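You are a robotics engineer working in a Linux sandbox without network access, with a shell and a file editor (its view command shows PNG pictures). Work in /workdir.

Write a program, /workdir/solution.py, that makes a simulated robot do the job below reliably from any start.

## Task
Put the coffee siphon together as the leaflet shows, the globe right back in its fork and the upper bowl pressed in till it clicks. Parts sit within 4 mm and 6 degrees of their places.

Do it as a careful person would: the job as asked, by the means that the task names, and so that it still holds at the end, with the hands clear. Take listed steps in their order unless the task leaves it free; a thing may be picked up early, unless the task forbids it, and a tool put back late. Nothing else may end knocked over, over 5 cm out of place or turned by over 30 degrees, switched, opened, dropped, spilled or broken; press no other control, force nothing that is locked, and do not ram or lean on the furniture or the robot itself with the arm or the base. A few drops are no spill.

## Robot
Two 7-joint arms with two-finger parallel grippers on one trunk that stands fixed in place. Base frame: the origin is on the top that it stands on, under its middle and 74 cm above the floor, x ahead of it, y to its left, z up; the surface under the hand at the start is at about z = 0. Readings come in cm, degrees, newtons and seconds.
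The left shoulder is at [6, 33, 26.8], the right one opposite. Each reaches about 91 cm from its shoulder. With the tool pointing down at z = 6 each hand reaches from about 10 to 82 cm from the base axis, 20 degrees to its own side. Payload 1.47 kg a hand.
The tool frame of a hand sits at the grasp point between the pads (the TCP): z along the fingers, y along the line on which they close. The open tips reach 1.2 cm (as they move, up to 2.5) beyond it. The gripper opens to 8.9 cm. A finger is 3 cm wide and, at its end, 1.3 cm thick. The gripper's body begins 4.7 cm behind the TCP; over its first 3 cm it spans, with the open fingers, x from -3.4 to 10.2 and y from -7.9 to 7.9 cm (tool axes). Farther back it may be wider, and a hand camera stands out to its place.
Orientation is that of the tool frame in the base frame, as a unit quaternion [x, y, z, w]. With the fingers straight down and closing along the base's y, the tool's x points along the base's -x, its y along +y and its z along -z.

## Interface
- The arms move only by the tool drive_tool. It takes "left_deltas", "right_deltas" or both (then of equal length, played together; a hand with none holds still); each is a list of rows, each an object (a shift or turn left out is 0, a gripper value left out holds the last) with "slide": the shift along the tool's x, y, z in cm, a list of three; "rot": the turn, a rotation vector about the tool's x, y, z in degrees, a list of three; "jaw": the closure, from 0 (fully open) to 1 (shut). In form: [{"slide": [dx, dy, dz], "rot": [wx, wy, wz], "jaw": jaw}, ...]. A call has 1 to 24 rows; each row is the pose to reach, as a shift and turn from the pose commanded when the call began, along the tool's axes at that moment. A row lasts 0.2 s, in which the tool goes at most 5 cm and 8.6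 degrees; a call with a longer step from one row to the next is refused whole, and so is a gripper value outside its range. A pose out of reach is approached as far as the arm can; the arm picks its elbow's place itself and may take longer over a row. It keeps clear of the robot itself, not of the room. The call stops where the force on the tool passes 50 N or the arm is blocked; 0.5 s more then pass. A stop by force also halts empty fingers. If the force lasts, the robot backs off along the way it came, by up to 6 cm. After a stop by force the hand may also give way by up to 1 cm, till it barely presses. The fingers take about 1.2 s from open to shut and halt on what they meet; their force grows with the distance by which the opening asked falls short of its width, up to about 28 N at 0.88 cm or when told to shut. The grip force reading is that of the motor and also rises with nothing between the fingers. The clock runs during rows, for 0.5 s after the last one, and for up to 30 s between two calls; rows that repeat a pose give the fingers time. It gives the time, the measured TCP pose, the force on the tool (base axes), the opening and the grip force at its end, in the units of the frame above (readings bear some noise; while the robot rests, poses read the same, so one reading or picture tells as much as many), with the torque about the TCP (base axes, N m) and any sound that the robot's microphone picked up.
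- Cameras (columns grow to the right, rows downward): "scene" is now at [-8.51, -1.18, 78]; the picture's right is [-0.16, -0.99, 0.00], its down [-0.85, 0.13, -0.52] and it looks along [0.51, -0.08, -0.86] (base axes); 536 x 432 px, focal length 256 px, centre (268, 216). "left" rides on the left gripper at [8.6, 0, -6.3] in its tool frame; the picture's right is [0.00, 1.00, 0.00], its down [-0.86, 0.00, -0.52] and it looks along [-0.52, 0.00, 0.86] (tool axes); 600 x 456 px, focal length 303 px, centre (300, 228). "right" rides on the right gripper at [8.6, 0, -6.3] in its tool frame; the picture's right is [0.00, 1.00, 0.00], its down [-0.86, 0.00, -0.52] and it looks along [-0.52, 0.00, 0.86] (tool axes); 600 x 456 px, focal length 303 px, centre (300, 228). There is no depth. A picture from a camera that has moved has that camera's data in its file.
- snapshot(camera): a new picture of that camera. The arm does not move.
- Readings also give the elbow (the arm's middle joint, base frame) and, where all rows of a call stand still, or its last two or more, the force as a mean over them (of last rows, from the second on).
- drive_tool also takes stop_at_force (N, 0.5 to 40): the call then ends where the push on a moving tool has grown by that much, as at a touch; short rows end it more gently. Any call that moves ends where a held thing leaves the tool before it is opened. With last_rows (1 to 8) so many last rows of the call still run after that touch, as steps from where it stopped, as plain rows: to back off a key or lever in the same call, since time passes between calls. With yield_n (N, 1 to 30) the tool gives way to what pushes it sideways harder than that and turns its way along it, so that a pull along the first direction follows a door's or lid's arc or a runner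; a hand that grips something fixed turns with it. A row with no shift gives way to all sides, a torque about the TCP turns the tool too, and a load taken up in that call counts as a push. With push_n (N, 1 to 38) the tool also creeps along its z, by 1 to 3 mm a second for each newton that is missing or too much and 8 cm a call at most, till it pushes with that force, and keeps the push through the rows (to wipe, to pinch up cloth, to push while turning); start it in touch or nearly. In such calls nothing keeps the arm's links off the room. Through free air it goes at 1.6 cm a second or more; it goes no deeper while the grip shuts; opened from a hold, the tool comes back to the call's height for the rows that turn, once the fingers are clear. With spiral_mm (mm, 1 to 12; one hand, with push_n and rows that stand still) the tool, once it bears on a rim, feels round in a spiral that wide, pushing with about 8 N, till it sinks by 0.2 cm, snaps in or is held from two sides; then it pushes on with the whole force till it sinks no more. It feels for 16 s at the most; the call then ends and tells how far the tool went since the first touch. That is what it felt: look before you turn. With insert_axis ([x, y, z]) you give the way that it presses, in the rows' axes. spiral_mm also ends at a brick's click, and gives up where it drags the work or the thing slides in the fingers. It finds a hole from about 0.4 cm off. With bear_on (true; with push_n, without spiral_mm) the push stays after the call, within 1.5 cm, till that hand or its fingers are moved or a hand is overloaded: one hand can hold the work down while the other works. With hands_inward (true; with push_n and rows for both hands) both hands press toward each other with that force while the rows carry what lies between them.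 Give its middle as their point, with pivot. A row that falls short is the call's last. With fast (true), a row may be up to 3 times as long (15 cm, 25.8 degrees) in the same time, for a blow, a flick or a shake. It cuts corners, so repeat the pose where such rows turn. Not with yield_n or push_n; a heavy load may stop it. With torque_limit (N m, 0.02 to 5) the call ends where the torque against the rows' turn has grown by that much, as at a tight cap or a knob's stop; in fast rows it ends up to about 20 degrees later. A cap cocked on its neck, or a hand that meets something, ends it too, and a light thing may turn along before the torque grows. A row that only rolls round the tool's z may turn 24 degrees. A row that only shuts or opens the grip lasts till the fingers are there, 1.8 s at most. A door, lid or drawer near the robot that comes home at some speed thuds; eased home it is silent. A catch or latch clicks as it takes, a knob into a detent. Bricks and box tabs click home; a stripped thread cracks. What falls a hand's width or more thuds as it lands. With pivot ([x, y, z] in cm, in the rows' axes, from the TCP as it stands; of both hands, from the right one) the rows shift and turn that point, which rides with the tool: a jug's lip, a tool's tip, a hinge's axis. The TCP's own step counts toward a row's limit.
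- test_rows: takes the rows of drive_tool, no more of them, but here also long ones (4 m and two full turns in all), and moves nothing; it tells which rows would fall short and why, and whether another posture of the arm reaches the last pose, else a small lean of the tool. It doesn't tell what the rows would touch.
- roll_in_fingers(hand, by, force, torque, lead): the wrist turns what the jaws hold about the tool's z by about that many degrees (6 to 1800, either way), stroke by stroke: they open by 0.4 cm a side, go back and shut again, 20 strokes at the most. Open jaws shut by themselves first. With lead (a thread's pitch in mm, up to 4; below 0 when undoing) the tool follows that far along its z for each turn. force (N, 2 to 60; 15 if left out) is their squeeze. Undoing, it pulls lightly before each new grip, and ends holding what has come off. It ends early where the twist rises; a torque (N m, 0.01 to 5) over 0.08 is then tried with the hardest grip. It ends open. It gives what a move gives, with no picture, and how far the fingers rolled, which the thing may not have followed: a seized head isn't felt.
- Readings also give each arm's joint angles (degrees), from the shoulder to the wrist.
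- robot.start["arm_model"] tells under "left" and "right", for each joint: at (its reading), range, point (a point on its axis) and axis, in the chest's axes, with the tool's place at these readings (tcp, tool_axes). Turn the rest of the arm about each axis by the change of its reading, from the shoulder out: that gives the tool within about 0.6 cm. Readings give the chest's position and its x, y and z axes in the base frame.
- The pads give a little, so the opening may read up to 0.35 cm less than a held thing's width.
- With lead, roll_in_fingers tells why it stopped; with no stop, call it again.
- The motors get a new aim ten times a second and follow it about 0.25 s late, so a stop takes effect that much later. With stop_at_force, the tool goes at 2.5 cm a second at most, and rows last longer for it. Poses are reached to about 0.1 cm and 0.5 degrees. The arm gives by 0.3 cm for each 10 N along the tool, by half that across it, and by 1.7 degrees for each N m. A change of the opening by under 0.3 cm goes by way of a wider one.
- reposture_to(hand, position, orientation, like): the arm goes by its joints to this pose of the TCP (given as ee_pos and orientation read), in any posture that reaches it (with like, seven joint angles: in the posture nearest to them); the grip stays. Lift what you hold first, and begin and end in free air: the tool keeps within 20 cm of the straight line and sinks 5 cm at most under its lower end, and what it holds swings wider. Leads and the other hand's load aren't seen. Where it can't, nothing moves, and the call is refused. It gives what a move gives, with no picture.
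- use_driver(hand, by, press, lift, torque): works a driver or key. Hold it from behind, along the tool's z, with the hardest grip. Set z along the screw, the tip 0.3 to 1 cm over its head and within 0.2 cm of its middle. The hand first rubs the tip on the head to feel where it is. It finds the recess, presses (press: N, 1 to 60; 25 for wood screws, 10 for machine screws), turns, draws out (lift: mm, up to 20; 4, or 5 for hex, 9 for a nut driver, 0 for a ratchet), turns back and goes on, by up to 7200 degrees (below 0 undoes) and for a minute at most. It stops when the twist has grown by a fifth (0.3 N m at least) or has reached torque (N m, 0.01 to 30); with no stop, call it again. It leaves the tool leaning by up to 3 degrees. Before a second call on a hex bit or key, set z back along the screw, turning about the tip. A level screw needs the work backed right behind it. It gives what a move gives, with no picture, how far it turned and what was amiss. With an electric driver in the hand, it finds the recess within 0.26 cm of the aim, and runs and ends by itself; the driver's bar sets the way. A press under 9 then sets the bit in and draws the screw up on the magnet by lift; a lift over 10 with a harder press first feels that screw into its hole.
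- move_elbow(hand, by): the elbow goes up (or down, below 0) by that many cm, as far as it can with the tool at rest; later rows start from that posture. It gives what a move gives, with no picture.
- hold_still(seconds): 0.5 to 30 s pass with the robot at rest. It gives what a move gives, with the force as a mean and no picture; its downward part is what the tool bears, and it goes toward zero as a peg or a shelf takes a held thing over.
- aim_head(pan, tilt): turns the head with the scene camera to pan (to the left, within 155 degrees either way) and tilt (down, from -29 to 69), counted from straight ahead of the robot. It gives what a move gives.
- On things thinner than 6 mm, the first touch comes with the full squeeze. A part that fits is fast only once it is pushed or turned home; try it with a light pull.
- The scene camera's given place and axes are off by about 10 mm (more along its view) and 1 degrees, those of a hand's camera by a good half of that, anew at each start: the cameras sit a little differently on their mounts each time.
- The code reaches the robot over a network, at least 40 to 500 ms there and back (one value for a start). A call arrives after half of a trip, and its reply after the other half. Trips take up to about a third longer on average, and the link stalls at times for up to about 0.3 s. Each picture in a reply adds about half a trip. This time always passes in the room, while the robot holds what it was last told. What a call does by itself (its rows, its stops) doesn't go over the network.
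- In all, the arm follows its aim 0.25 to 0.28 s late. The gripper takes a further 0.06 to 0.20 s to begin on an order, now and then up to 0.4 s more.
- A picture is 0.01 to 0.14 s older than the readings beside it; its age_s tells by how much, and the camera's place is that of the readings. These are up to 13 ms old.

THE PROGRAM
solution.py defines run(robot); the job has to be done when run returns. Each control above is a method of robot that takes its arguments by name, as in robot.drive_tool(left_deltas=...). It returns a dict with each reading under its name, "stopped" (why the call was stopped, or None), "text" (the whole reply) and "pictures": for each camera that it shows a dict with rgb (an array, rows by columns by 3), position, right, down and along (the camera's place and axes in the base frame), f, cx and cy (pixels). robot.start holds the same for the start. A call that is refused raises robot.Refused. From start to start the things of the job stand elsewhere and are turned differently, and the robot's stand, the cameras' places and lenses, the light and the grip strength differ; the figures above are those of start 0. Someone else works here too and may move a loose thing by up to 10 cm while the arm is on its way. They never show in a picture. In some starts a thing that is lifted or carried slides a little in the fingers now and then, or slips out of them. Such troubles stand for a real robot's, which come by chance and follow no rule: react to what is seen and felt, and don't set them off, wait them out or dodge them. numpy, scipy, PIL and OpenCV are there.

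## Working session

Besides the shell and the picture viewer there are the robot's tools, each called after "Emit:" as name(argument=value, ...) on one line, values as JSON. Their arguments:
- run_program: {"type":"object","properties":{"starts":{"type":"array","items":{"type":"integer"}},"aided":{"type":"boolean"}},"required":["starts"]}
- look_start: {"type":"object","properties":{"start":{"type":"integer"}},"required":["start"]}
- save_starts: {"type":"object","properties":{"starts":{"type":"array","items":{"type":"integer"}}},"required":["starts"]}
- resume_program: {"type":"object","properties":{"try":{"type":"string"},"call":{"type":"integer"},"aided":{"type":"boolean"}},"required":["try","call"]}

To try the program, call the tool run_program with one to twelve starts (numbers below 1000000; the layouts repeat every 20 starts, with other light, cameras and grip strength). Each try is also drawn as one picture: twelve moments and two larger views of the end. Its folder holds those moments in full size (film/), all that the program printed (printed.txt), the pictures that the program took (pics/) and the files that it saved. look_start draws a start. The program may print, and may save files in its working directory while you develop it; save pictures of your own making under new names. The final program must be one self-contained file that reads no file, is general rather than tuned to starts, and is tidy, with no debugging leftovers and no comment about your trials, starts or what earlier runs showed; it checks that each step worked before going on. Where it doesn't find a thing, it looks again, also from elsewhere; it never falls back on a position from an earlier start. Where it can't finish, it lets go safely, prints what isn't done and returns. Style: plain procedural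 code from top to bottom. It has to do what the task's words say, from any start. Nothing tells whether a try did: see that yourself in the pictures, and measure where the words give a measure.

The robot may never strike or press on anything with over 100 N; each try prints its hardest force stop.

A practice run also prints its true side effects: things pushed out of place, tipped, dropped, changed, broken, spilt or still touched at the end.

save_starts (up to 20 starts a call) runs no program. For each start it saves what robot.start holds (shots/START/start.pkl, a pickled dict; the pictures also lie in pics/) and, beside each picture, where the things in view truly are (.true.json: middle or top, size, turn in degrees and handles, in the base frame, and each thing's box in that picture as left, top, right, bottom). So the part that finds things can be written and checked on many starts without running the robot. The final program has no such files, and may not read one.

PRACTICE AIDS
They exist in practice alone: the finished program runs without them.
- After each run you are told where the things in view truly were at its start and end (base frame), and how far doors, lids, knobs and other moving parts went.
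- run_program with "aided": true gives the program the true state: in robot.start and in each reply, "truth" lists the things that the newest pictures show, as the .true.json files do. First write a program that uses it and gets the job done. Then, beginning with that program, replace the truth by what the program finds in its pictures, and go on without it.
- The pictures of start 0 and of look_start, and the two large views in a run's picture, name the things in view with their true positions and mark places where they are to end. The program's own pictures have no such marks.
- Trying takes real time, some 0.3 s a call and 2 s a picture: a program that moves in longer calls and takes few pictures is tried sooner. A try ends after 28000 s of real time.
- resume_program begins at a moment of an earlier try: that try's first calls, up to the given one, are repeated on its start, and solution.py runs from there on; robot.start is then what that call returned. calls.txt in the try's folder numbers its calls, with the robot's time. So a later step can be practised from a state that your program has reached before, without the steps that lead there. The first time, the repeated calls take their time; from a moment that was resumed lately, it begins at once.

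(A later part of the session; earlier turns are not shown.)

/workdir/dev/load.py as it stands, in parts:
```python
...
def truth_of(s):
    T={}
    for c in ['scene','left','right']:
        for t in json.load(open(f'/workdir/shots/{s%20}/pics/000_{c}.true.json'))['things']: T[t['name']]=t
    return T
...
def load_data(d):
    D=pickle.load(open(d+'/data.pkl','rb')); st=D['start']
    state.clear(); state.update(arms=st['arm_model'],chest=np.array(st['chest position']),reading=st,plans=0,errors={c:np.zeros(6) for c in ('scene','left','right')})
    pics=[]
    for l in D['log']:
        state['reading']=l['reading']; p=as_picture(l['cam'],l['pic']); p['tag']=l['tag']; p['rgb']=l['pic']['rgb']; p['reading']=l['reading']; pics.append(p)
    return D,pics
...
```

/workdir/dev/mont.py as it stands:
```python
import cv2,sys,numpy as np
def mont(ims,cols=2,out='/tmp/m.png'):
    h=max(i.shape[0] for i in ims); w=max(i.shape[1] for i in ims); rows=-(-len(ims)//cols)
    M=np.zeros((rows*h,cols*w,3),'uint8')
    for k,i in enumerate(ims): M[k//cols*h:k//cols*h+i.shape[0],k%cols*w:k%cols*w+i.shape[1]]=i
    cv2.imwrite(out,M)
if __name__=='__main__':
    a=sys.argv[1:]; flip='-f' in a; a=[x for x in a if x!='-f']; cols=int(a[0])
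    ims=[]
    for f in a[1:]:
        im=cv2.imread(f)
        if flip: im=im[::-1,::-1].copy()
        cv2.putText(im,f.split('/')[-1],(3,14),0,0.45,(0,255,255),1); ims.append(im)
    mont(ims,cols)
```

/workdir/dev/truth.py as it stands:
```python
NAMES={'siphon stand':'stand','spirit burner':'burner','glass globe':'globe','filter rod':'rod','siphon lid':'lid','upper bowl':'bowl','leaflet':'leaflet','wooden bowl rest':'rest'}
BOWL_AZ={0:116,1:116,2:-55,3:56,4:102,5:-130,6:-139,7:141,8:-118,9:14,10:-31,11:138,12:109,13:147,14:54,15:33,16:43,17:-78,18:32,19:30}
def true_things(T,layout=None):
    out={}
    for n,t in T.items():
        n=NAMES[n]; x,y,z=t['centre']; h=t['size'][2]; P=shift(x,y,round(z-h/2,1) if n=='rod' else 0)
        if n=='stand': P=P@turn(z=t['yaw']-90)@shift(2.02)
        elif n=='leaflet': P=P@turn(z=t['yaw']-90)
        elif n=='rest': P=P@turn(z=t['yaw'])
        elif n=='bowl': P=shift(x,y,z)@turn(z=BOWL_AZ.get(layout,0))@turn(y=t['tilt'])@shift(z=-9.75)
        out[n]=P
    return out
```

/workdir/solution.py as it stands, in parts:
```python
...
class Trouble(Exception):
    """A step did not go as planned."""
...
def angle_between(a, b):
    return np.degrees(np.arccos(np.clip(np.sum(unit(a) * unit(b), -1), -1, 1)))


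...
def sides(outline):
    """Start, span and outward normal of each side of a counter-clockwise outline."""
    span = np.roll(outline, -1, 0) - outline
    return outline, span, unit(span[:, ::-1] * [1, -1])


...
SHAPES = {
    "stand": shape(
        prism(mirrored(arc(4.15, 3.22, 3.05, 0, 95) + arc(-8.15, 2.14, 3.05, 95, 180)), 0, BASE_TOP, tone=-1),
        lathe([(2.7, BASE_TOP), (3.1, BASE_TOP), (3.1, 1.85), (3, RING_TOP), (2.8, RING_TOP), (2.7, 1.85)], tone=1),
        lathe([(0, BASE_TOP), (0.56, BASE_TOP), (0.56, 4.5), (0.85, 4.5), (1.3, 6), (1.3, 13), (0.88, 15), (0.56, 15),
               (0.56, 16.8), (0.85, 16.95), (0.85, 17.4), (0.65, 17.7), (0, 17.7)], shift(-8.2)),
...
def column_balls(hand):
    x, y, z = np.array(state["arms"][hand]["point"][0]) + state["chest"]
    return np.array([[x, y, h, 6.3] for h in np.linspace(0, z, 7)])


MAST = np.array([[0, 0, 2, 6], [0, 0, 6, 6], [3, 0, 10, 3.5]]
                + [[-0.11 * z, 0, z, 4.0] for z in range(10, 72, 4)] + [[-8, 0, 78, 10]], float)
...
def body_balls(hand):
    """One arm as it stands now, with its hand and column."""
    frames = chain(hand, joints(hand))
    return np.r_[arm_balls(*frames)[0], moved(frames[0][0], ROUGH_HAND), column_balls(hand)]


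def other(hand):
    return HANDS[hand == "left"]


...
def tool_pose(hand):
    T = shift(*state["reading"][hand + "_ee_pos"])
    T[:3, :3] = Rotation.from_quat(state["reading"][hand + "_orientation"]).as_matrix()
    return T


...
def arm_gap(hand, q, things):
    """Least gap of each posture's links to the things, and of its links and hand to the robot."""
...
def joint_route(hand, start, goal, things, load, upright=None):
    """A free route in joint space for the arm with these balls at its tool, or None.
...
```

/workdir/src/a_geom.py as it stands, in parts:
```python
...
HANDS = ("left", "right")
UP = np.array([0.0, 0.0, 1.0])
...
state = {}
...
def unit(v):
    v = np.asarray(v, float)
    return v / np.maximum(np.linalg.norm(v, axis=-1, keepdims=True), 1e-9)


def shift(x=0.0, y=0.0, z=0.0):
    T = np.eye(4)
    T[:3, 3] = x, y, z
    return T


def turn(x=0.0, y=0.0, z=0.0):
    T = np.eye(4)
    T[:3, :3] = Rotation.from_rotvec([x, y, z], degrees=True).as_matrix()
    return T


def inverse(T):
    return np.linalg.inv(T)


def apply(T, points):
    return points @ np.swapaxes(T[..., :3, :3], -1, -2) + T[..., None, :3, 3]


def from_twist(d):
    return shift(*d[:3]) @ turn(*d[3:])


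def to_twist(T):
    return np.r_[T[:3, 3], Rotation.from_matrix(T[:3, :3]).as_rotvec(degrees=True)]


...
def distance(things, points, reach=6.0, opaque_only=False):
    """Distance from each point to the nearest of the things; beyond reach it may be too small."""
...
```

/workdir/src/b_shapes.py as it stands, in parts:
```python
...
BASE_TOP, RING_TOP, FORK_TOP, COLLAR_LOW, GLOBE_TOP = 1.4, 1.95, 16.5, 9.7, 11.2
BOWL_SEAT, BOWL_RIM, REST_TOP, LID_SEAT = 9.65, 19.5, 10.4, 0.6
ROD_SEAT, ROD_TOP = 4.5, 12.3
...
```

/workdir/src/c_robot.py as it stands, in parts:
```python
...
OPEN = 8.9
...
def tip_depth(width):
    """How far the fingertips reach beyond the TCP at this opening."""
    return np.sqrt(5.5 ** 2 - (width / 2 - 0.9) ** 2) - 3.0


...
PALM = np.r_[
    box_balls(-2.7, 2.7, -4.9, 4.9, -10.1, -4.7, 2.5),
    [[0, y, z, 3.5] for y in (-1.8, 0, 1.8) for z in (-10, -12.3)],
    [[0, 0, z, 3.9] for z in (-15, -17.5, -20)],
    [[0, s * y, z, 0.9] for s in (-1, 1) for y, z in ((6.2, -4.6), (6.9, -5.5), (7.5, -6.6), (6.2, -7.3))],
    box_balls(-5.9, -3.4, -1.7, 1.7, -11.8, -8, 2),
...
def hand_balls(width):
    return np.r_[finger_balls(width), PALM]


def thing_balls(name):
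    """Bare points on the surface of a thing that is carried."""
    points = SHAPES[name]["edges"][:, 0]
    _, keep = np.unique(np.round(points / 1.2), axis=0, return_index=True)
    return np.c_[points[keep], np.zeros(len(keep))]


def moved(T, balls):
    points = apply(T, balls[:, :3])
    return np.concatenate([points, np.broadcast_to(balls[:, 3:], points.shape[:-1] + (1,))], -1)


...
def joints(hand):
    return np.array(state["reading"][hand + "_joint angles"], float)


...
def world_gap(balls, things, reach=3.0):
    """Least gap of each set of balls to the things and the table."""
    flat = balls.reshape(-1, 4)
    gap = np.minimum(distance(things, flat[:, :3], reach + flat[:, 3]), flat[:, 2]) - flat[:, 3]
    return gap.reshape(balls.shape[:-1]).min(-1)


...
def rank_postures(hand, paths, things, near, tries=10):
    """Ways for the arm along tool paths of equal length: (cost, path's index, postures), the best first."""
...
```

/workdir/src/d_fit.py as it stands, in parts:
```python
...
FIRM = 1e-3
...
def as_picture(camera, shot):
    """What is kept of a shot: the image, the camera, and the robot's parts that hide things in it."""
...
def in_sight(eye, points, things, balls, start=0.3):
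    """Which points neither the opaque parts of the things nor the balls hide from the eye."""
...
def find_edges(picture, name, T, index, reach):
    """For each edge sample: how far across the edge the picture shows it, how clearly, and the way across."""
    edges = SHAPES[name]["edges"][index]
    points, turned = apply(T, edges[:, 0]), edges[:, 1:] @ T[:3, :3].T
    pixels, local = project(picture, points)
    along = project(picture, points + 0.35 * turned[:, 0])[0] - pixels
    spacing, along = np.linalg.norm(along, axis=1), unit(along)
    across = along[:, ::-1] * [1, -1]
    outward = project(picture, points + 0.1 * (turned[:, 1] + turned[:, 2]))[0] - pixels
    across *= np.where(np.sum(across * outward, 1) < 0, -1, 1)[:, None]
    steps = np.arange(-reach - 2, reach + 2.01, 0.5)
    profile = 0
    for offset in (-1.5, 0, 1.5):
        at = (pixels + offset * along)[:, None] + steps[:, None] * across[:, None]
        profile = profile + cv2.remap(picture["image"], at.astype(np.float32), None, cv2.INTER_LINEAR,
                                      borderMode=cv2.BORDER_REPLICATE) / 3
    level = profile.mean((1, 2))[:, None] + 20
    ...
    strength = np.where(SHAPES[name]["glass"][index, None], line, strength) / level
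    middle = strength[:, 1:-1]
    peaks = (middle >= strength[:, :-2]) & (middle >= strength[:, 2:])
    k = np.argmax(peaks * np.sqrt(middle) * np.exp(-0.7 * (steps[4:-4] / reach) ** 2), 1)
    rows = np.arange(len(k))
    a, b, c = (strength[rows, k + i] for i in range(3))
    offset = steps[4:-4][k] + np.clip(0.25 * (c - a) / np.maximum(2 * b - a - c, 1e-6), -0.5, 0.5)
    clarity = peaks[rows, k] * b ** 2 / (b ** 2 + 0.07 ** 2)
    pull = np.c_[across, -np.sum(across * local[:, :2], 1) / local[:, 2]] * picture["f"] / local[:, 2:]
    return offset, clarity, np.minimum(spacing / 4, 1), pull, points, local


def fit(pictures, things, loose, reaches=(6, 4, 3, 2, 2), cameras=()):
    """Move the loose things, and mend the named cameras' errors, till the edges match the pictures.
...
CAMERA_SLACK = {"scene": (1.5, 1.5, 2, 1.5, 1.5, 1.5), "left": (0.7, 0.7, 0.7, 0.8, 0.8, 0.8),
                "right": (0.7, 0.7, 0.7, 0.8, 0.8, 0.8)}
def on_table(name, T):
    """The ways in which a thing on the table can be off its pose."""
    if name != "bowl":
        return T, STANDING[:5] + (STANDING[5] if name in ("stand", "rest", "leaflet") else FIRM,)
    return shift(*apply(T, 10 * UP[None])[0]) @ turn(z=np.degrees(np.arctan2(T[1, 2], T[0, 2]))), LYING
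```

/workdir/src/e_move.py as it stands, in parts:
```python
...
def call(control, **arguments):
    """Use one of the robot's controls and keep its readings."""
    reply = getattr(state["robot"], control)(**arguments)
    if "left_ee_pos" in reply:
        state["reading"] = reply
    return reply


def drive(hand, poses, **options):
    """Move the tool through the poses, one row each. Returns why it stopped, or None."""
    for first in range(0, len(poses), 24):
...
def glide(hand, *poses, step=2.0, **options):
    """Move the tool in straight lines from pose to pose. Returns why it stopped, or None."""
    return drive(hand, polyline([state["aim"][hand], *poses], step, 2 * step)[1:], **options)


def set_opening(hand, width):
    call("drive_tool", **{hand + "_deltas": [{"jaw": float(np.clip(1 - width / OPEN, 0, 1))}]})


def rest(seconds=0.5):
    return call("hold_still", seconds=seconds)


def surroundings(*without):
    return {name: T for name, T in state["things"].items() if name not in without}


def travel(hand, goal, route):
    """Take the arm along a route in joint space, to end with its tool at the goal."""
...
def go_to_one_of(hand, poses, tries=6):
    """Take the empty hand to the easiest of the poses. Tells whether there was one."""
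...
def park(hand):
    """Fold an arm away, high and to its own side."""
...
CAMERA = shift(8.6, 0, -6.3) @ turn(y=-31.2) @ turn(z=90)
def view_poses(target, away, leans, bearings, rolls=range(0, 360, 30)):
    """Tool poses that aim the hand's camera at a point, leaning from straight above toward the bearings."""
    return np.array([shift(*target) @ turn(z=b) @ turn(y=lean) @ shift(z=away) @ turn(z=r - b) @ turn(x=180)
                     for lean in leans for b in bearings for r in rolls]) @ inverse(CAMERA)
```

```bash
cd /workdir; cat > src/f_plan.py <<'E'
# ---------------------------------------------------------------- ways to take a part and to put it in

PARTS = ("burner", "globe", "bowl", "rod", "lid")
HOST = {"burner": "stand", "globe": "stand", "bowl": "globe", "rod": "bowl", "lid": "bowl"}
SEAT = {"burner": BASE_TOP, "globe": FORK_TOP - COLLAR_LOW, "bowl": GLOBE_TOP - BOWL_SEAT,
        "rod": BOWL_RIM - 1.0 - ROD_TOP, "lid": BOWL_RIM - LID_SEAT}
BURNER_LEAN = 7


def grip(width, height, inset, tilt, cost=0.0, final=True):
    """A hold across a part's axis, whose point at this height lies inset from the fingertips.

    tilt: the hand's angle from the axis, above 0 with its camera underneath.
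    final: whether the part can be put in with this hold, and not only be moved on the table.
    """
    pose = shift(z=height) @ turn(y=tilt) @ turn(x=180) @ shift(z=inset - tip_depth(width))
    return {"width": width, "pose": pose, "cost": cost, "final": final}


GRIPS = {
    "burner": [grip(5.0, 2.5, 0.9, 42, 0.5), grip(5.0, 2.45, 0.85, -66)]
    + [grip(5.0, 1.9, 1.0, t, final=False) for t in (0, -25, 25)],
    "globe": [grip(4.92, 10.9, 1.0, 0)] + [grip(4.92, 11.2, 0.95, t, 3) for t in (-20, 20)],
    "bowl": [grip(5.84, 15.2, 1.5, t, abs(abs(t) - 80) / 40) for t in (-95, -75, -55, 55, 75, 95)]
    + [grip(3.1, 8.0, 1.0, t, 1, final=False) for t in (-90, 90)],
    "rod": [grip(1.3, 11.8, 0.9, 0)] + [grip(1.3, 12.0, 0.8, t, 3) for t in (-25, 25)],
    "lid": [grip(1.78, 2.5, 0.9, 0)] + [grip(1.78, 2.8, 0.7, t, 3) for t in (-20, 20)],
}


def seat(name):
    """Where a part belongs, with the x axis of the stand."""
    host = state["things"][HOST[name]]
    z = host[:3, 2]
    y = unit(np.cross(z, state["things"]["stand"][:3, 0]))
    T = host.copy()
    T[:3, :3] = np.array([np.cross(y, z), y, z]).T
    return T @ shift(z=SEAT[name])


def between(poses, counts):
    """A path through the poses with so many steps from each to the next."""
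    out = [poses[0]]
    for a, b, n in zip(poses, poses[1:], counts):
        d = to_twist(inverse(a) @ b)
        out += [a @ from_twist(d * k / n) for k in range(1, n + 1)]
    return np.array(out)


def way_in(name, hold, spin):
    """Four poses of a part on its way to its seat, the seat last. hold is the tool's pose on the part."""
    T, spun = seat(name), turn(z=spin)
    if name == "burner":
        side = -np.sign(hold[0, 2])
        lean = shift(2.45 * side) @ turn(y=BURNER_LEAN * side) @ shift(-2.45 * side)
        return np.array([T @ spun @ shift(side * x, 0, z) @ lean for x, z in ((6, 5), (4, 0.9), (0, 0.9), (0, 0))])
    if name == "globe":
        return np.array([T @ shift(x, 0, z) @ spun for x, z in ((8, 4), (7.5, 0.35), (0, 0.35), (0, 0))])
    heights = {"bowl": (13, 11, 2.5, 0), "rod": (14.5, 13, 7, 2.2), "lid": (6, 3, 1.2, 0)}[name]
    return np.array([T @ shift(z=z) @ spun for z in heights])


def way_out(name, tool):
    """Where the open hand draws back to from a part that it has put in."""
    if name == "burner":
        return shift(*(-7 * unit(tool[:3, 2] * [1, 1, 0]) + UP)) @ tool
    return tool @ shift(z=-7)


def squeeze_cost(gap):
    return 2.5 * np.maximum(1.2 - gap, 0) ** 2 + 0.2 * np.maximum(3 - gap, 0)


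def ways_to_put(name, hold, width, spins=range(0, 360, 15)):
    """Tool paths that put a part in and leave it, as (cost, path, spin)."""
    things, found = surroundings(name), []
    strangers = surroundings(*PARTS[:PARTS.index(name) + 1], "stand")
    balls, load = hand_balls(width + 0.8), thing_balls(name)
    for spin in spins:
        poses = way_in(name, hold, spin)
        path = between([*(poses @ hold), way_out(name, poses[-1] @ hold)], (2, 4, 1, 3))
        palm = world_gap(moved(path, PALM), things).min()
        if palm < 0.35 or world_gap(moved(path, balls), things).min() < 0.05:
            continue
        gap = min(palm, world_gap(moved(path[:8] @ inverse(hold), load), strangers).min())
        if gap > 0.35:
            found.append((squeeze_cost(gap), path, spin))
    return found


def ways_clear(name, T, tool, balls):
    """The poses by which a hand that holds a thing gets it clear of the others, and their cost; or None."""
    things, load = surroundings(name), thing_balls(name)
    at_first = np.minimum(distance(things, apply(T, load[:, :3])) - 0.15, 0.4)
    floor = -1.0 if at_first.min() < -0.5 else np.minimum(at_first, 0.4)
    slides = [(0, 0, 0)] + [(d * np.cos(a), d * np.sin(a), 0.5) for d in (2, 5, 9, 13)
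                            for a in np.arctan2(T[1, 2], T[0, 2]) + np.arange(8) * np.pi / 4]
    for slide in np.array(slides, float):
        moves = between([np.eye(4), shift(z=slide[2]), shift(*slide), shift(*slide[:2], 8)], (1, 6, 6))
        gaps = distance(things, apply(moves @ T, load[:, :3]).reshape(-1, 3)).reshape(len(moves), -1)
        if (gaps >= floor).all() and world_gap(moved(moves @ tool, balls), things).min() > 0.2:
            return moves[[1, 7, 13]] @ tool, 0.3 * np.linalg.norm(slide)
    return None


def ways_to_take(name, T, hold):
    """Tool paths that take a thing and lift it, as (cost, path, opening on the way there)."""
    things, found = surroundings(name), []
    shut = hand_balls(hold["width"])
    if world_gap(moved(shift(z=50) @ hold["pose"], PALM)[None], {name: shift(z=50)})[0] < 0.3:
        return []
    tools = np.array([T @ turn(z=spin) @ hold["pose"] for spin in range(0, 360, 15)])
    tools = tools[tools[:, 2, 2] < -0.2]
    for tool in tools[world_gap(moved(tools, shut), things) > 0.25] if len(tools) else []:
        best = None
        for extra, before in [(e, b) for e in (2.6, 1.2) for b in (tool @ shift(z=-7), shift(z=7) @ tool)]:
            width = min(hold["width"] + extra, OPEN)
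            balls = moved(between([before, tool], [5]), hand_balls(width))
            gap = world_gap(balls, things).min()
            cost = squeeze_cost(gap) + (2.6 - extra) * 0.7
            if gap > 0.25 and (not best or cost < best[0] - 0.05) and world_gap(balls[:-1], {name: T}).min() > 0.2:
                best = cost, before, width
        clear = best and ways_clear(name, T, tool, shut)
        if clear:
            roll = abs(np.degrees(np.arcsin(tool[2, 1])))
            found.append((best[0] + clear[1] + roll / 15 + hold["cost"],
                          between([best[1], tool, *clear[0]], (2, 1, 3, 2)), best[2]))
    return found


def best_postures(hand, ways, things, tries=8):
    """The ways that the arm can follow, as (cost, way, postures), the best first."""
    if not ways:
        return []
    ranked = rank_postures(hand, np.array([way[1] for way in ways]), things, joints(hand), tries)
    return sorted([(cost + ways[i][0], ways[i], q) for cost, i, q in ranked], key=lambda entry: entry[0])


def direct_plans(name, T):
    """Ways to take a part so that the same hand can put it in, as (cost, hand, hold, way, postures)."""
    plans = []
    for hold in GRIPS[name]:
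        takes = ways_to_take(name, T, hold) if hold["final"] else []
        puts = ways_to_put(name, hold["pose"], hold["width"]) if takes else []
        for hand in HANDS:
            ends = best_postures(hand, puts, surroundings(name))
            if ends:
                spare = ends[min(3, len(ends) - 1)][0] + 2 / len(ends)
                plans += [(cost + spare, hand, hold, way, q)
                          for cost, way, q in best_postures(hand, takes, surroundings())[:3]]
    return sorted(plans, key=lambda plan: plan[0])
E
cat > dev/t_plan.py <<'E'
exec(open('/workdir/dev/load.py').read())
REF=pickle.load(open('dev/ref.pkl','rb'))
def setup(L):
    D,pics=load_data(REF[L]['dir']); state['things']=dict(REF[L]['things']); state['reading']=pics[0]['reading']; state['errors']=dict(REF[L]['errors']); return D,pics
def tilt_of(h): return np.degrees(np.arctan2(-h['pose'][0,2],-h['pose'][2,2]))
if __name__=='__main__':
  for L in map(int,sys.argv[1:]) if sys.argv[1:] else range(20):
    setup(L); out=f'{L:2d}'
    for n in PARTS:
        t=time.time(); P=direct_plans(n,state['things'][n])
        out+=f" | {n} "+(f"{P[0][1][0]} t{tilt_of(P[0][2]):.0f} c{P[0][0]:.1f} n{len(P)}" if P else 'NONE')+f" {time.time()-t:.0f}s"
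        state['things'][n]=seat(n)
    print(out,flush=True)
E
time python3 dev/t_plan.py
```

```text
 0 | burner l t-66 c5.5 n12 3s | globe r t-0 c1.2 n15 8s | bowl NONE 0s | rod NONE 2s | lid r t-0 c1.6 n18 7s
 1 | burner r t42 c5.9 n6 3s | globe r t-0 c1.2 n9 7s | bowl NONE 0s | rod NONE 2s | lid r t-0 c1.9 n15 7s
 2 | burner r t42 c6.2 n4 2s | globe r t-0 c1.4 n9 8s | bowl r t-75 c2.8 n30 7s | rod NONE 2s | lid r t-0 c1.8 n18 7s
 3 | burner r t42 c6.0 n9 2s | globe r t-0 c2.3 n9 7s | bowl NONE 0s | rod NONE 2s | lid r t-0 c3.1 n15 7s
 4 | burner r t42 c7.2 n6 2s | globe r t-0 c1.2 n15 6s | bowl NONE 0s | rod NONE 2s | lid l t-0 c1.7 n18 7s
 5 | burner r t42 c5.7 n6 2s | globe r t-0 c1.1 n15 7s | bowl l t-75 c2.4 n16 6s | rod NONE 2s | lid r t-0 c1.5 n18 7s
 6 | burner r t42 c7.7 n6 2s | globe r t-0 c3.0 n15 7s | bowl l t-95 c2.7 n18 3s | rod NONE 2s | lid r t-0 c2.0 n18 5s
 7 | burner NONE 1s | globe l t20 c5.7 n15 6s | bowl r t75 c4.5 n34 6s | rod NONE 2s | lid r t20 c6.2 n11 5s
 8 | burner r t42 c6.0 n12 3s | globe r t-0 c1.6 n15 8s | bowl l t-75 c6.1 n20 9s | rod NONE 2s | lid r t-0 c1.5 n18 7s
 9 | burner l t-66 c6.0 n12 3s | globe r t-0 c1.3 n15 8s | bowl l t55 c4.1 n30 9s | rod NONE 2s | lid r t-0 c1.5 n18 8s
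10 | burner r t42 c8.5 n12 3s | globe r t-0 c1.2 n15 9s | bowl r t75 c2.4 n30 9s | rod NONE 3s | lid r t-0 c1.7 n15 7s
11 | burner l t42 c9.1 n3 2s | globe r t-0 c1.3 n18 8s | bowl l t-95 c6.5 n21 9s | rod NONE 3s | lid r t-0 c1.8 n18 10s
12 | burner l t42 c6.9 n12 4s | globe r t-0 c2.6 n15 10s | bowl l t75 c2.6 n36 12s | rod NONE 3s | lid r t-0 c1.7 n18 9s
13 | burner r t42 c6.7 n6 3s | globe r t-0 c2.2 n15 10s | bowl r t95 c6.3 n17 10s | rod NONE 3s | lid l t-0 c1.8 n18 9s
14 | burner r t42 c5.9 n9 4s | globe r t-0 c2.7 n15 10s | bowl NONE 0s | rod NONE 3s | lid l t-0 c1.7 n18 8s
15 | burner r t42 c6.6 n6 2s | globe r t-0 c2.8 n15 10s | bowl NONE 0s | rod NONE 3s | lid r t-0 c1.8 n18 9s
16 | burner l t-66 c6.2 n12 4s | globe r t-0 c2.2 n18 9s | bowl l t75 c2.5 n30 9s | rod NONE 3s | lid l t-0 c3.3 n14 6s
17 | burner r t42 c5.5 n12 3s | globe r t-0 c1.8 n15 7s | bowl r t-75 c2.0 n35 7s | rod NONE 2s | lid r t-0 c1.6 n18 7s
18 | burner r t-66 c6.1 n12 2s | globe l t-0 c4.1 n17 7s | bowl l t-75 c2.3 n30 9s | rod NONE 2s | lid l t-0 c1.6 n18 8s
19 | burner r t-66 c19.3 n3 1s | globe r t-0 c1.3 n15 7s | bowl r t-75 c2.1 n36 9s | rod NONE 2s | lid r t-0 c1.5 n15 6s
real	8m42.556s
user	8m29.808s
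sys	0m12.111s
```

```bash
cd /workdir; cat > /tmp/c.py <<'E'
exec(open('/workdir/dev/load.py').read())
REF=pickle.load(open('dev/ref.pkl','rb'))
E=[]
for L in range(20):
    th,T=REF[L]['things'],REF[L]['truth']
    e=np.array([th[n][:2,3]-T[n][:2,3] for n in ('stand','rest','burner','globe','lid','rod')]); E.append(e)
E=np.array(E); print('mean per thing',E.mean(0).ravel()); print('common',E.mean(1).std(0),'rest',(E-E.mean(1,keepdims=True)).std((0,1)))
cams=('scene','left','right')
for L in (2,13,16):
    D,pics=load_data(REF[L]['dir']); T=REF[L]['truth']
    for tags in (('survey',),('survey','stand'),('survey','stand','burner','globe','lid','rod','bowl')):
        state['errors']=dict(REF[L]['errors']); th=dict(REF[L]['things'])
        P=[p for p in pics if p['tag'] in tags]
        th,sup=fit(P,th,{n:on_table(n,th[n]) for n in th if n!='leaflet'},(4,3,2,2,2,2),cams)
        e=np.array([th[n][:2,3]-T[n][:2,3] for n in ('stand','rest','burner','globe','lid','rod')])
        print(L,len(P),e.mean(0),e.std(0),state['errors']['left'],state['errors']['right'])
E
python3 /tmp/c.py
```

```text
mean per thing [-0.01 -0.07 -0.01 -0.06  0.02 -0.07  0.03 -0.09 -0.   -0.06 -0.01 -0.07]
common [0.07 0.03] rest [0.05 0.04]
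2 7 [ 0.09 -0.04] [0.04 0.04] [ 0.17 -0.09  1.03 -0.23  0.29  0.34] [-0.54 -0.02  0.21 -0.17 -0.12 -0.09]
2 11 [ 0.06 -0.02] [0.06 0.05] [ 0.27 -0.14  1.07 -0.27  0.22  0.37] [-0.66 -0.05  0.29 -0.24 -0.05  0.03]
2 19 [0.06 0.01] [0.04 0.03] [ 0.21 -0.16  1.07 -0.31  0.28  0.33] [-0.66 -0.    0.26 -0.16 -0.04 -0.08]
13 7 [ 0.16 -0.03] [0.03 0.03] [ 0.13  0.62 -0.23 -0.25  0.25  0.18] [-0.38  0.45 -0.81  0.1  -0.41  0.57]
13 11 [ 0.11 -0.01] [0.04 0.04] [ 0.18  0.5  -0.33 -0.31  0.14  0.41] [-0.26  0.38 -0.78 -0.02 -0.56  0.7 ]
13 19 [ 0.11 -0.03] [0.05 0.03] [ 0.16  0.53 -0.29 -0.29  0.19  0.36] [-0.35  0.47 -0.82  0.07 -0.44  0.71]
16 7 [-0.01 -0.09] [0.03 0.05] [-0.21  0.21  0.43 -0.12  0.11 -0.77] [ 0.43 -0.88  0.2   0.    0.27  0.02]
16 11 [-0.03 -0.06] [0.03 0.06] [-0.14  0.08  0.44 -0.22  0.04 -0.6 ] [ 0.45 -0.86  0.27 -0.01  0.21  0.15]
16 19 [-0.02 -0.05] [0.02 0.04] [-0.13  0.09  0.43 -0.22  0.04 -0.66] [ 0.4  -0.86  0.28  0.02  0.27  0.08]
```

```bash
cd /workdir; python3 - <<'E'
import re
p='src/d_fit.py'; s=open(p).read()
s=s.replace('''    spacing, along = np.linalg.norm(along, axis=1), unit(along)
    across = along[:, ::-1] * [1, -1]
''','''    zoom = np.maximum(picture["f"] / local[:, 2:] / 13, 1)
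    spacing, along = np.linalg.norm(along, axis=1), unit(along) * zoom
    across = along[:, ::-1] * [1, -1]
''')
s=s.replace('''local[:, 2]] * picture["f"] / local[:, 2:]
''','''local[:, 2]] * picture["f"] / local[:, 2:] / zoom ** 2
''')
open(p,'w').write(s)
p='src/e_move.py'; s=open(p).read()
s=s.replace('''        state["reading"] = reply
    return reply
''','''        state["reading"] = reply
        if state["held"]:
            hand, name, hold = state["held"]
            state["things"][name] = tool_pose(hand) @ inverse(hold)
    return reply
''')
open(p,'w').write(s)
p='src/f_plan.py'; s=open(p).read()
s=s.replace('(14.5, 13, 7, 2.2)','(14.5, 13, 7, 2.8)')
open(p,'w').write(s)
E
cat > src/g_look.py <<'E'
# ---------------------------------------------------------------- looking

def look(camera):
    rest()
    return as_picture(camera, call("snapshot", camera=camera)["pictures"][camera])


def middle(name):
    return apply(state["things"][name], np.mean(SHAPES[name]["box"], 0)[None])[0]


def good_views(hand, point, marks, earlier, away=(24, 32), leans=(45, 62, 78)):
    """Tool poses from which the marks show, in groups, the most telling first.

    earlier: the directions from which they have been seen.
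    """
    balls = np.r_[MAST, body_balls(other(hand))[:22], moved(tool_pose(other(hand)), PALM[PALM[:, 3] > 0]),
                  column_balls("left"), column_balls("right")]
    poses = np.concatenate([view_poses(point, d, leans, range(0, 360, 20), range(0, 360, 45)) for d in away])
    poses = poses.reshape(-1, 8, 4, 4)
    eyes, scores = (poses[:, 0] @ CAMERA)[:, :3, 3], []
    for eye in eyes:
        sameness = max([abs(unit((eye - point)[:2]) @ unit(way[:2])) for way in earlier], default=0)
        scores.append(in_sight(eye, marks, state["things"], balls, 3.3).mean() - 0.4 * sameness ** 2
                      - np.linalg.norm(eye - point) / 100 - 0.15 * unit(eye - point)[2])
    order = np.argsort(scores)[::-1]
    return [poses[order[k:k + 6]].reshape(-1, 4, 4) for k in range(0, 60, 6)]


def look_round(hand, point, marks, count, earlier=(), **where):
    """Pictures of the marks by one hand's camera from different sides."""
    pictures, earlier = [], list(earlier)
    for _ in range(count):
        if not any(go_to_one_of(hand, poses) for poses in good_views(hand, point, marks, earlier, **where)):
            break
        pictures.append(look(hand))
        earlier.append(pictures[-1]["pose"][:3, 3] - point)
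    return pictures


def axis_marks(name, low, high):
    return apply(state["things"][name], np.linspace(low, high, 5)[:, None] * UP)
E
cat > dev/r_phys.py <<'E'
import pickle,time
TRUTH={}
_call=call
def call(control,**a):
    r=_call(control,**a)
    for t in r.get('truth') or []: TRUTH[NAMES[t['name']]]=t
    return r
def P(*a): print(f"[{state['reading']['time_s']:.0f}]",*a,flush=True)
def tr(n):
    t=TRUTH[n]; T=state['things'][n]; c=apply(T,np.mean(SHAPES[n]['box'],0)[None])[0]
    return f"{n} err {c-np.array(t['centre'])} tilt {angle_between(T[:3,2],UP):.1f}/{t['tilt']}"
def rd(h): 
    r=state['reading']; return f"w {r[h+'_gripper_width']} gf {r[h+'_grip_force']} F {r[h+'_force']} M {r[h+'_moment']} lag {to_twist(inverse(state['aim'][h])@tool_pose(h))} stop {r.get('stopped')}"
def txt(): return [l for l in state['reading']['text'].split('\n') if not l.startswith(('left_','right_','chest','head','time'))]
def survey():
    for h in HANDS: glide(h,shift(z=44-tool_pose(h)[2,3])@tool_pose(h),step=4)
    for h in HANDS: park(h)
    call('aim_head',pan=0,tilt=62)
    pics=[look('scene')]
    for h in HANDS:
        sd=1 if h=='left' else -1
        for (x,y),lean,bear,roll in [((50,0),15,135,90),((42,20),12,60,180),((22,0),20,45,260)]:
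            if go_to_one_of(h,view_poses((x,sd*y,0),54,[lean],[sd*bear],[90+sd*(roll+d) for d in(-20,0,20)])): pics.append(look(h))
        park(h)
    return pics
def take(name):
    plans=direct_plans(name,state['things'][name])
    for cost,hand,hold,(_,path,width),q in plans:
        route=joint_route(hand,joints(hand),q[0],surroundings(),hand_balls(width))
        if route: break
    else: raise Trouble('no plan')
    P('take',name,hand,f"cost {cost:.1f} tilt {np.degrees(np.arctan2(-hold['pose'][0,2],-hold['pose'][2,2])):.0f} width {width}",len(route),tr(name))
    set_opening(hand,width); travel(hand,path[0],route)
    on=inverse(state['things'][name])@path; pics=[]
    for k in range(2):
        pics.append(look(hand)); T=state['things'][name]
        state['things'],sup=fit(pics,state['things'],{name:on_table(name,T)},(8,6,4,3,2,2))
        P(' seen',sup,to_twist(inverse(T)@state['things'][name]),tr(name))
        if k==0: glide(hand,state['things'][name]@on[0]); s=glide(hand,state['things'][name]@on[1],stop_at_force=8)
        else: s=glide(hand,state['things'][name]@on[2],stop_at_force=8)
        P(' ',rd(hand))
    P(' dq',joints(hand)-q[2])
    set_opening(hand,0); P(' shut',rd(hand),txt())
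    lifts=state['things'][name]@on[3:]
    state['held']=(hand,name,inverse(state['things'][name])@tool_pose(hand))
    glide(hand,*lifts,stop_at_force=15); rest(1); P(' lifted',rd(hand),txt())
    return hand,hold
def refit_held(pics,hosts):
    hand,name,hold=state['held']; old=dict(state['things'])
    loose={name:(tool_pose(hand),(.5,.15,.5,1.5,6,1.5))}
    for n in hosts: loose[n]=(old[n],(.3,.3,.3,FIRM,FIRM,1 if n=='stand' else FIRM))
    state['things'],sup=fit(pics,old,loose,(8,6,4,3,2,2))
    new=inverse(state['things'][name])@tool_pose(hand)
    P(' held',sup,'slip',to_twist(inverse(hold)@new),tr(name),*[to_twist(inverse(old[n])@state['things'][n]) for n in hosts])
    state['held']=(hand,name,new)
def put(name,hand,grip_):
    refit_held([look(hand)],[])
    hold=state['held'][2]; things=surroundings(name)
    load=np.r_[hand_balls(grip_['width']),moved(inverse(hold),thing_balls(name))]
    for cost,(_,path,spin),q in best_postures(hand,ways_to_put(name,hold,grip_['width']),things)[:6]:
        route=joint_route(hand,joints(hand),q[0],things,load,None if name=='bowl' else hold[2,:3])
        if route: break
    else: raise Trouble('no put')
    P('put',name,f'cost {cost:.1f} spin {spin}',len(route))
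    travel(hand,path[0],route); P(' there',rd(hand),txt())
    glide(hand,way_in(name,hold,spin)[1]@hold,stop_at_force=8)
    pics=[look(hand)]; H=HOST[name]
    top=seat(name)[:3,3]+UP*{'burner':0,'globe':9.7,'bowl':9.65,'rod':13,'lid':0}[name]
    marks=np.r_[axis_marks(name,0,SHAPES[name]['box'][1][2]),[top]*3]
    pics+=look_round(other(hand),marks[[0,4,5]].mean(0),marks,2,[tool_pose(hand)[:3,0]])
    refit_held(pics,[H]); hold=state['held'][2]
    if arm_gap(hand,q,things).min()<2: park(other(hand))
    W=way_in(name,hold,spin)@hold
    glide(hand,W[1]); glide(hand,W[2],step=1,stop_at_force=6); P(' before',rd(hand),txt())
    pics=[look(hand),look(other(hand))]; refit_held(pics,[H]); hold=state['held'][2]; W=way_in(name,hold,spin)@hold
    glide(hand,W[2]); 
    if name=='rod': glide(hand,W[3],step=.5,stop_at_force=3)
    else: glide(hand,shift(z=-.4)@W[3],step=.2,stop_at_force=4)
    P(' down',rd(hand),txt(),to_twist(inverse(W[3])@tool_pose(hand))); P(' dq',joints(hand)-q[7])
    if name=='bowl':
        for k in range(10):
            s=glide(hand,shift(z=-.2)@state['aim'][hand],step=.2); P('  press',rd(hand),txt(),tool_pose(hand)[2,3]-W[3][2,3])
            if s or state['reading'][hand+'_force'][2]>32 or 'click' in state['reading']['text']: break
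    look(other(hand)); state['held']=None
    set_opening(hand,grip_['width']+.8); P(' open',rd(hand),txt())
    glide(hand,way_out(name,tool_pose(hand)),stop_at_force=8); P(' out',rd(hand),txt())
    pics=[look(hand),look(other(hand))]; S=seat(name); state['things'][name]=S
    state['things'],sup=fit(pics,state['things'],{name:(S,(.5,.5,.5,3,3,FIRM))},(8,6,4,3,2,2))
    P(' result',sup,to_twist(inverse(S)@state['things'][name]),tr(name),TRUTH[name]['centre'])
    park(other(hand))
def run(robot):
    np.set_printoptions(precision=2,suppress=True,linewidth=170)
    st=robot.start
    state.update(robot=robot,arms=st['arm_model'],chest=np.array(st['chest position']),reading=st,plans=0,held=None,things={'unseen':np.eye(4)},errors={c:np.zeros(6) for c in CAMERA_SLACK})
    state['aim']={h:tool_pose(h) for h in HANDS}
    pics=survey()
    L=min(BOWL_XY,key=lambda k:np.linalg.norm(np.array(BOWL_XY[k])-TRUTH['bowl']['centre'][:2]))
    T=true_things({t['name']:t for t in TRUTH.values()},L); cams=tuple(CAMERA_SLACK)
    th,sup=fit(pics,T,{n:on_table(n,T[n]) for n in ('stand','rest')},(10,8,6,4,3,2),cams)
    state['things'],sup=fit(pics,th,{n:on_table(n,th[n]) for n in th if n!='leaflet'},(6,5,4,3,2,2),cams)
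    for name in PARTS:
        hand,hold=take(name); put(name,hand,hold); park(hand)
E
python3 - <<'E'
import json,sys
sys.path.insert(0,'/workdir/dev')
exec(open('/workdir/dev/load.py').read())
open('/workdir/dev/names.py','w').write('NAMES='+repr(NAMES)+'\nBOWL_XY='+repr({L:truth_of(L)['upper bowl']['centre'][:2] for L in range(20)})+'\n')
E
cat src/[a-z]_*.py dev/names.py dev/truth.py dev/r_phys.py > solution.py; python3 -c "import solution"
```

```text
(no output)
```

Emit:
run_program(starts=[2], aided=true)

```text
start 2: the program crashed; ended at 337 s after 164 calls; force stops 0; side effects: none; picture: runs/011_start2/film.png
truly, at the start (base frame, cm): siphon stand middle [33.3, -14.4, 8.9], turned 122.0 degrees; spirit burner middle [62.9, -15.2, 2.3], turned -23.0 degrees; glass globe middle [58.3, -31.6, 5.6], turned -59.0 degrees; filter rod middle [32.7, 17.6, 12.1], turned 100.0 degrees; siphon lid middle [16.7, 10.0, 1.6], turned 85.0 degrees; upper bowl middle [56.8, -2.8, 2.5], turned 35.0 degrees; leaflet middle [44.4, -52.3, 13.3], turned 137.0 degrees; wooden bowl rest middle [33.5, 13.2, 5.2], turned 100.0 degrees
truly, at the end (base frame, cm): siphon stand middle [33.3, -14.4, 8.9], turned 122.0 degrees; spirit burner middle [35.0, -13.2, 3.7], turned 71.0 degrees; glass globe middle [35.0, -13.3, 12.5], turned -46.0 degrees; filter rod middle [32.7, 17.6, 12.1], turned 100.0 degrees; siphon lid middle [16.7, 10.0, 1.6], turned 85.0 degrees; upper bowl middle [51.7, -5.5, 2.5], turned 59.0 degrees; wooden bowl rest middle [33.5, 13.2, 5.2], turned 100.0 degrees
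 -0.    0.  ] stop None ["right joints allow a turn about the tool's z of: [170.0, -230.0]"]
[278]  out w 5.79 gf 0.1 F [0.3, -0.5, -0.7] M [0.02, -0.04, -0.02] lag [ 0.09 -0.04 -0.03  0.13  0.1  -0.  ] stop None ["right joints allow a turn about the tool's z of: [170.0, -230.0]"]
[282]  result {'globe': (np.float64(0.6739693233400076), 377)} [ 0.02 -0.02  0.11 -0.29  0.01  0.  ] globe err [ 0.11 -0.01  0.06] tilt 0.3/0 [35.0, -13.3, 12.5]
[292] take bowl right cost 2.2 tilt 75 width 8.44 2 bowl err [1.57 1.03 0.03] tilt 79.4/79
[315]  seen {'bowl': (np.float64(0.1980519929135029), 186)} [-0.15  0.62 -0.21  0.48  0.81 -0.09] bowl err [1.87 1.52 0.01] tilt 80.2/79
[321]   w 8.48 gf 0.5 F [0.3, -0.1, 0.6] M [-0.03, 0.04, 0.02] lag [ 0.03 -0.15  0.05 -0.   -0.33 -0.02] stop None
[322]  seen {'bowl': (np.float64(0.17784685474896883), 351)} [-0.02 -0.04 -0.05 -0.21  0.18  0.04] bowl err [ 2.24  1.57 -0.21] tilt 80.4/84
[325]   w 8.46 gf 0.1 F [0.8, -0.7, -0.7] M [0.04, 0.02, 0.0] lag [ 0. -0.  0. -0. -0. -0.] stop stopped in row 2 (right hand): the force on the tool changed by as much as was asked; the commanded pose now lies on the row's line, as far along as the tool got
[325]  dq [-0.84 -1.66  1.17 -1.88  0.53  3.66  0.25]
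[327]  shut w 5.77 gf 27.2 F [1.0, -0.5, 0.9] M [-0.04, 0.03, 0.01] lag [0.12 0.01 0.01 0.25 0.25 0.11] stop None ["right joints allow a turn about the tool's z of: [300.0, -100.0]"]
[331]  lifted w 5.66 gf 24.5 F [-0.4, 0.2, 0.5] M [0.01, 0.03, -0.03] lag [-0.05 -0.14 -0.04 -0.   -0.    0.  ] stop None []
[333]  held {'bowl': (np.float64(0.2780852656022106), 150)} slip [ 0.05 -0.01  0.1   0.11 -1.13 -0.34] bowl err [ 1.12 -1.11 -1.12] tilt 81.4/90
[333] put bowl cost 0.9 spin 255 3
Traceback (most recent call last):
  File "solution.py", line 1057, in run
    hand,hold=take(name); put(name,hand,hold); park(hand)
                          ~~~^^^^^^^^^^^^^^^^
  File "solution.py", line 1020, in put
    travel(hand,path[0],route); P(' there',rd(hand),txt())
    ~~~~~~^^^^^^^^^^^^^^^^^^^^
  File "solution.py", line 715, in travel
    raise Trouble(f"the {hand} arm stopped: {reply['stopped']}")
<run_path>.Trouble: the right arm stopped: stopped (right hand): the held thing left the tool; the commanded pose is now the measured one
```

```bash
cd /workdir; cut -c1-260 runs/011_start2/printed.txt | sed 's/np.float64//g; s/\["right joints allow[^]]*\]"\]//' | head -32; ls runs/011_start2/pics | tr '\n' ' '
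```

```text
[72] take burner right cost 5.9 tilt 42 width 7.6 4 burner err [ 0.06 -0.18 -0.  ] tilt 0.0/0
[86]  seen {'burner': ((0.649433570213712), 115)} [-0.12  0.06 -0.   -0.    0.   -0.  ] burner err [-0.06 -0.11 -0.  ] tilt 0.0/0
[91]   w 7.61 gf 0.0 F [-0.7, 0.3, 0.0] M [0.03, 0.02, 0.01] lag [-0.14  0.04  0.18  0.05  0.12 -0.08] stop None
[92]  seen {'burner': ((0.666435358598159), 229)} [ 0.    0.01 -0.   -0.    0.    0.  ] burner err [-0.06 -0.1  -0.  ] tilt 0.0/0
[95]   w 7.61 gf 0.0 F [0.0, 0.2, 0.5] M [-0.01, -0.01, 0.0] lag [ 0.01  0.01  0.25  0.05  0.12 -0.08] stop None
[95]  dq [ 1.23 -0.4  -1.41  0.37  1.37 -0.16 -0.77]
[98]  shut w 4.91 gf 27.4 F [0.5, 0.0, -0.2] M [-0.03, 0.01, -0.03] lag [ 0.02 -0.02  0.17  0.05  0.12 -0.08] stop None 
[105]  lifted w 4.91 gf 27.3 F [-0.6, 0.4, -0.4] M [-0.05, 0.0, 0.01] lag [-0.04 -0.01  0.14  0.05  0.12 -0.08] stop None []
[106]  held {'burner': ((0.8266841090799519), 74)} slip [ 0.09 -0.03 -0.15  0.12 -3.76 -0.05] burner err [-0.04 -0.   -0.14] tilt 3.7/0
[106] put burner cost 3.0 spin 60 4
[117]  there w 4.91 gf 27.3 F [-0.7, 0.0, -1.4] M [0.03, -0.06, 0.03] lag [-0.05 -0.03 -0.   -0.2  -0.19  0.07] stop None []
[148]  held {'burner': ((0.5942784728585313), 273), 'stand': ((0.6350844112916972), 1302)} slip [ 0.01  0.05  0.09  0.5  -2.6  -0.69] burner err [ 0.07 -0.04 -0.08] tilt 7.8/9 [ 0.06  0.19  0.05 -0.   -0.    0.98]
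[153]  before w 4.91 gf 27.0 F [-0.4, 0.4, -0.8] M [0.04, 0.01, 0.03] lag [-0.03 -0.02  0.01 -0.09 -0.11  0.14] stop None 
[157]  held {'burner': ((0.6488115340525001), 177), 'stand': ((0.6275146332302568), 776)} slip [-0.01  0.02 -0.05 -0.25  1.51  0.15] burner err [-0.01 -0.01 -0.07] tilt 7.4/10 [ 0.01 -0.14 -0.05 -0.   -0.   -0.36]
[162]  down w 4.91 gf 26.9 F [-0.1, 0.6, 0.0] M [0.05, -0.02, -0.02] lag [ 0. -0.  0. -0. -0. -0.] stop stopped in row 7 (right hand): the force on the tool changed by as much as was asked; the commanded pose now lies on the row's line, as far along as the too
[162]  dq [ 1.87  0.29 -2.11 -0.89  0.95  0.78 -1.93]
[166]  open w 5.79 gf 0.0 F [0.2, 0.4, -0.2] M [0.0, 0.02, -0.03] lag [ 0. -0.  0. -0. -0. -0.] stop None 
[170]  out w 5.79 gf 0.1 F [-0.6, -0.1, 0.7] M [0.02, 0.02, 0.01] lag [ 0.18 -0.06  0.09  0.   -0.   -0.  ] stop None 
[173]  result {'burner': ((0.6600941668371089), 158)} [ 0.09  0.05 -0.05  0.19 -0.12 -0.  ] burner err [ 0.13  0.02 -0.06] tilt 0.2/0 [35.0, -13.2, 3.7]
[186] take globe right cost 1.1 tilt -0 width 7.52 2 globe err [ 0.02 -0.18  0.01] tilt 0.0/0
[200]  seen {'globe': ((0.7090396076070397), 200)} [-0.05  0.14  0.   -0.    0.   -0.  ] globe err [-0.03 -0.04  0.01] tilt 0.0/0
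[205]   w 7.51 gf 0.0 F [-0.1, 0.2, -0.2] M [-0.03, 0.0, -0.03] lag [-0.03  0.04  0.04  0.11 -0.03  0.13] stop None
[206]  seen {'globe': ((0.7149495508712727), 402)} [-0.    0.02  0.    0.    0.   -0.  ] globe err [-0.03 -0.02  0.01] tilt 0.0/0
[210]   w 7.51 gf 0.1 F [0.4, 0.2, 0.0] M [0.01, -0.03, -0.04] lag [-0.    0.03  0.02  0.11 -0.03  0.13] stop None
[210]  dq [ 2.83 -0.47 -2.91  0.27  1.38 -0.18 -0.75]
[212]  shut w 4.96 gf 27.4 F [-0.3, -0.2, -0.4] M [0.0, 0.03, 0.02] lag [-0.    0.03 -0.01  0.11 -0.03  0.13] stop None 
[219]  lifted w 4.96 gf 27.3 F [0.4, -0.2, -0.1] M [0.0, 0.01, -0.01] lag [ 0.   -0.02  0.15  0.11 -0.03  0.13] stop None []
[220]  held {'globe': ((0.799971788047293), 176)} slip [-0.09 -0.03  0.09  0.71  0.27 -0.01] globe err [-0.   -0.1   0.04] tilt 0.8/0
[220] put globe cost 0.3 spin 345 2
[224]  there w 4.93 gf 26.7 F [1.5, 0.3, -0.6] M [-0.01, -0.03, 0.0] lag [-0.05  0.01  0.01 -0.11 -0.08 -0.  ] stop None []
[256]  held {'globe': ((0.6332193145046635), 442), 'stand': ((0.5717448632866584), 1367)} slip [ 0.12  0.06 -0.01 -0.11 -0.14  0.01] globe err [-0.07 -0.03  0.15] tilt 0.1/1 [-0.01 -0.02  0.07 -0.   -0.   -0.13]
[263]  before w 4.93 gf 26.0 F [0.2, 0.0, -0.9] M [0.02, 0.0, -0.04] lag [ 0.07 -0.07 -0.09 -0.    0.05  0.08] stop None 
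000_left.json 000_left.png 000_right.json 000_right.png 000_scene.json 000_scene.png 010_scene.json 010_scene.png 013_left.json 013_left.png 019_left.json 019_left.png 025_left.json 025_left.png 036_right.json 036_right.png 041_right.json 041_right.png 047_right.json 047_right.png 058_right.json 058_right.png 063_right.json 063_right.png 071_right.json 071_right.png 081_right.json 081_right.png 092_left.json 092_left.png 096_left.json 096_left.png 101_right.json 101_right.png 103_left.json 103_left.png 107_left.json 107_left.png 112_right.json 112_right.png 115_left.json 115_left.png 126_right.json 126_right.png 130_right.json 130_right.png 137_right.json 137_right.png 142_right.json 142_right.png 147_left.json 147_left.png 157_left.json 157_left.png 162_right.json 162_right.png 164_left.json 164_left.png 168_left.json 168_left.png 173_right.json 173_right.png 175_left.json 175_left.png 186_right.json 186_right.png 190_right.json 190_right.png 197_right.json 197_right.png 
```

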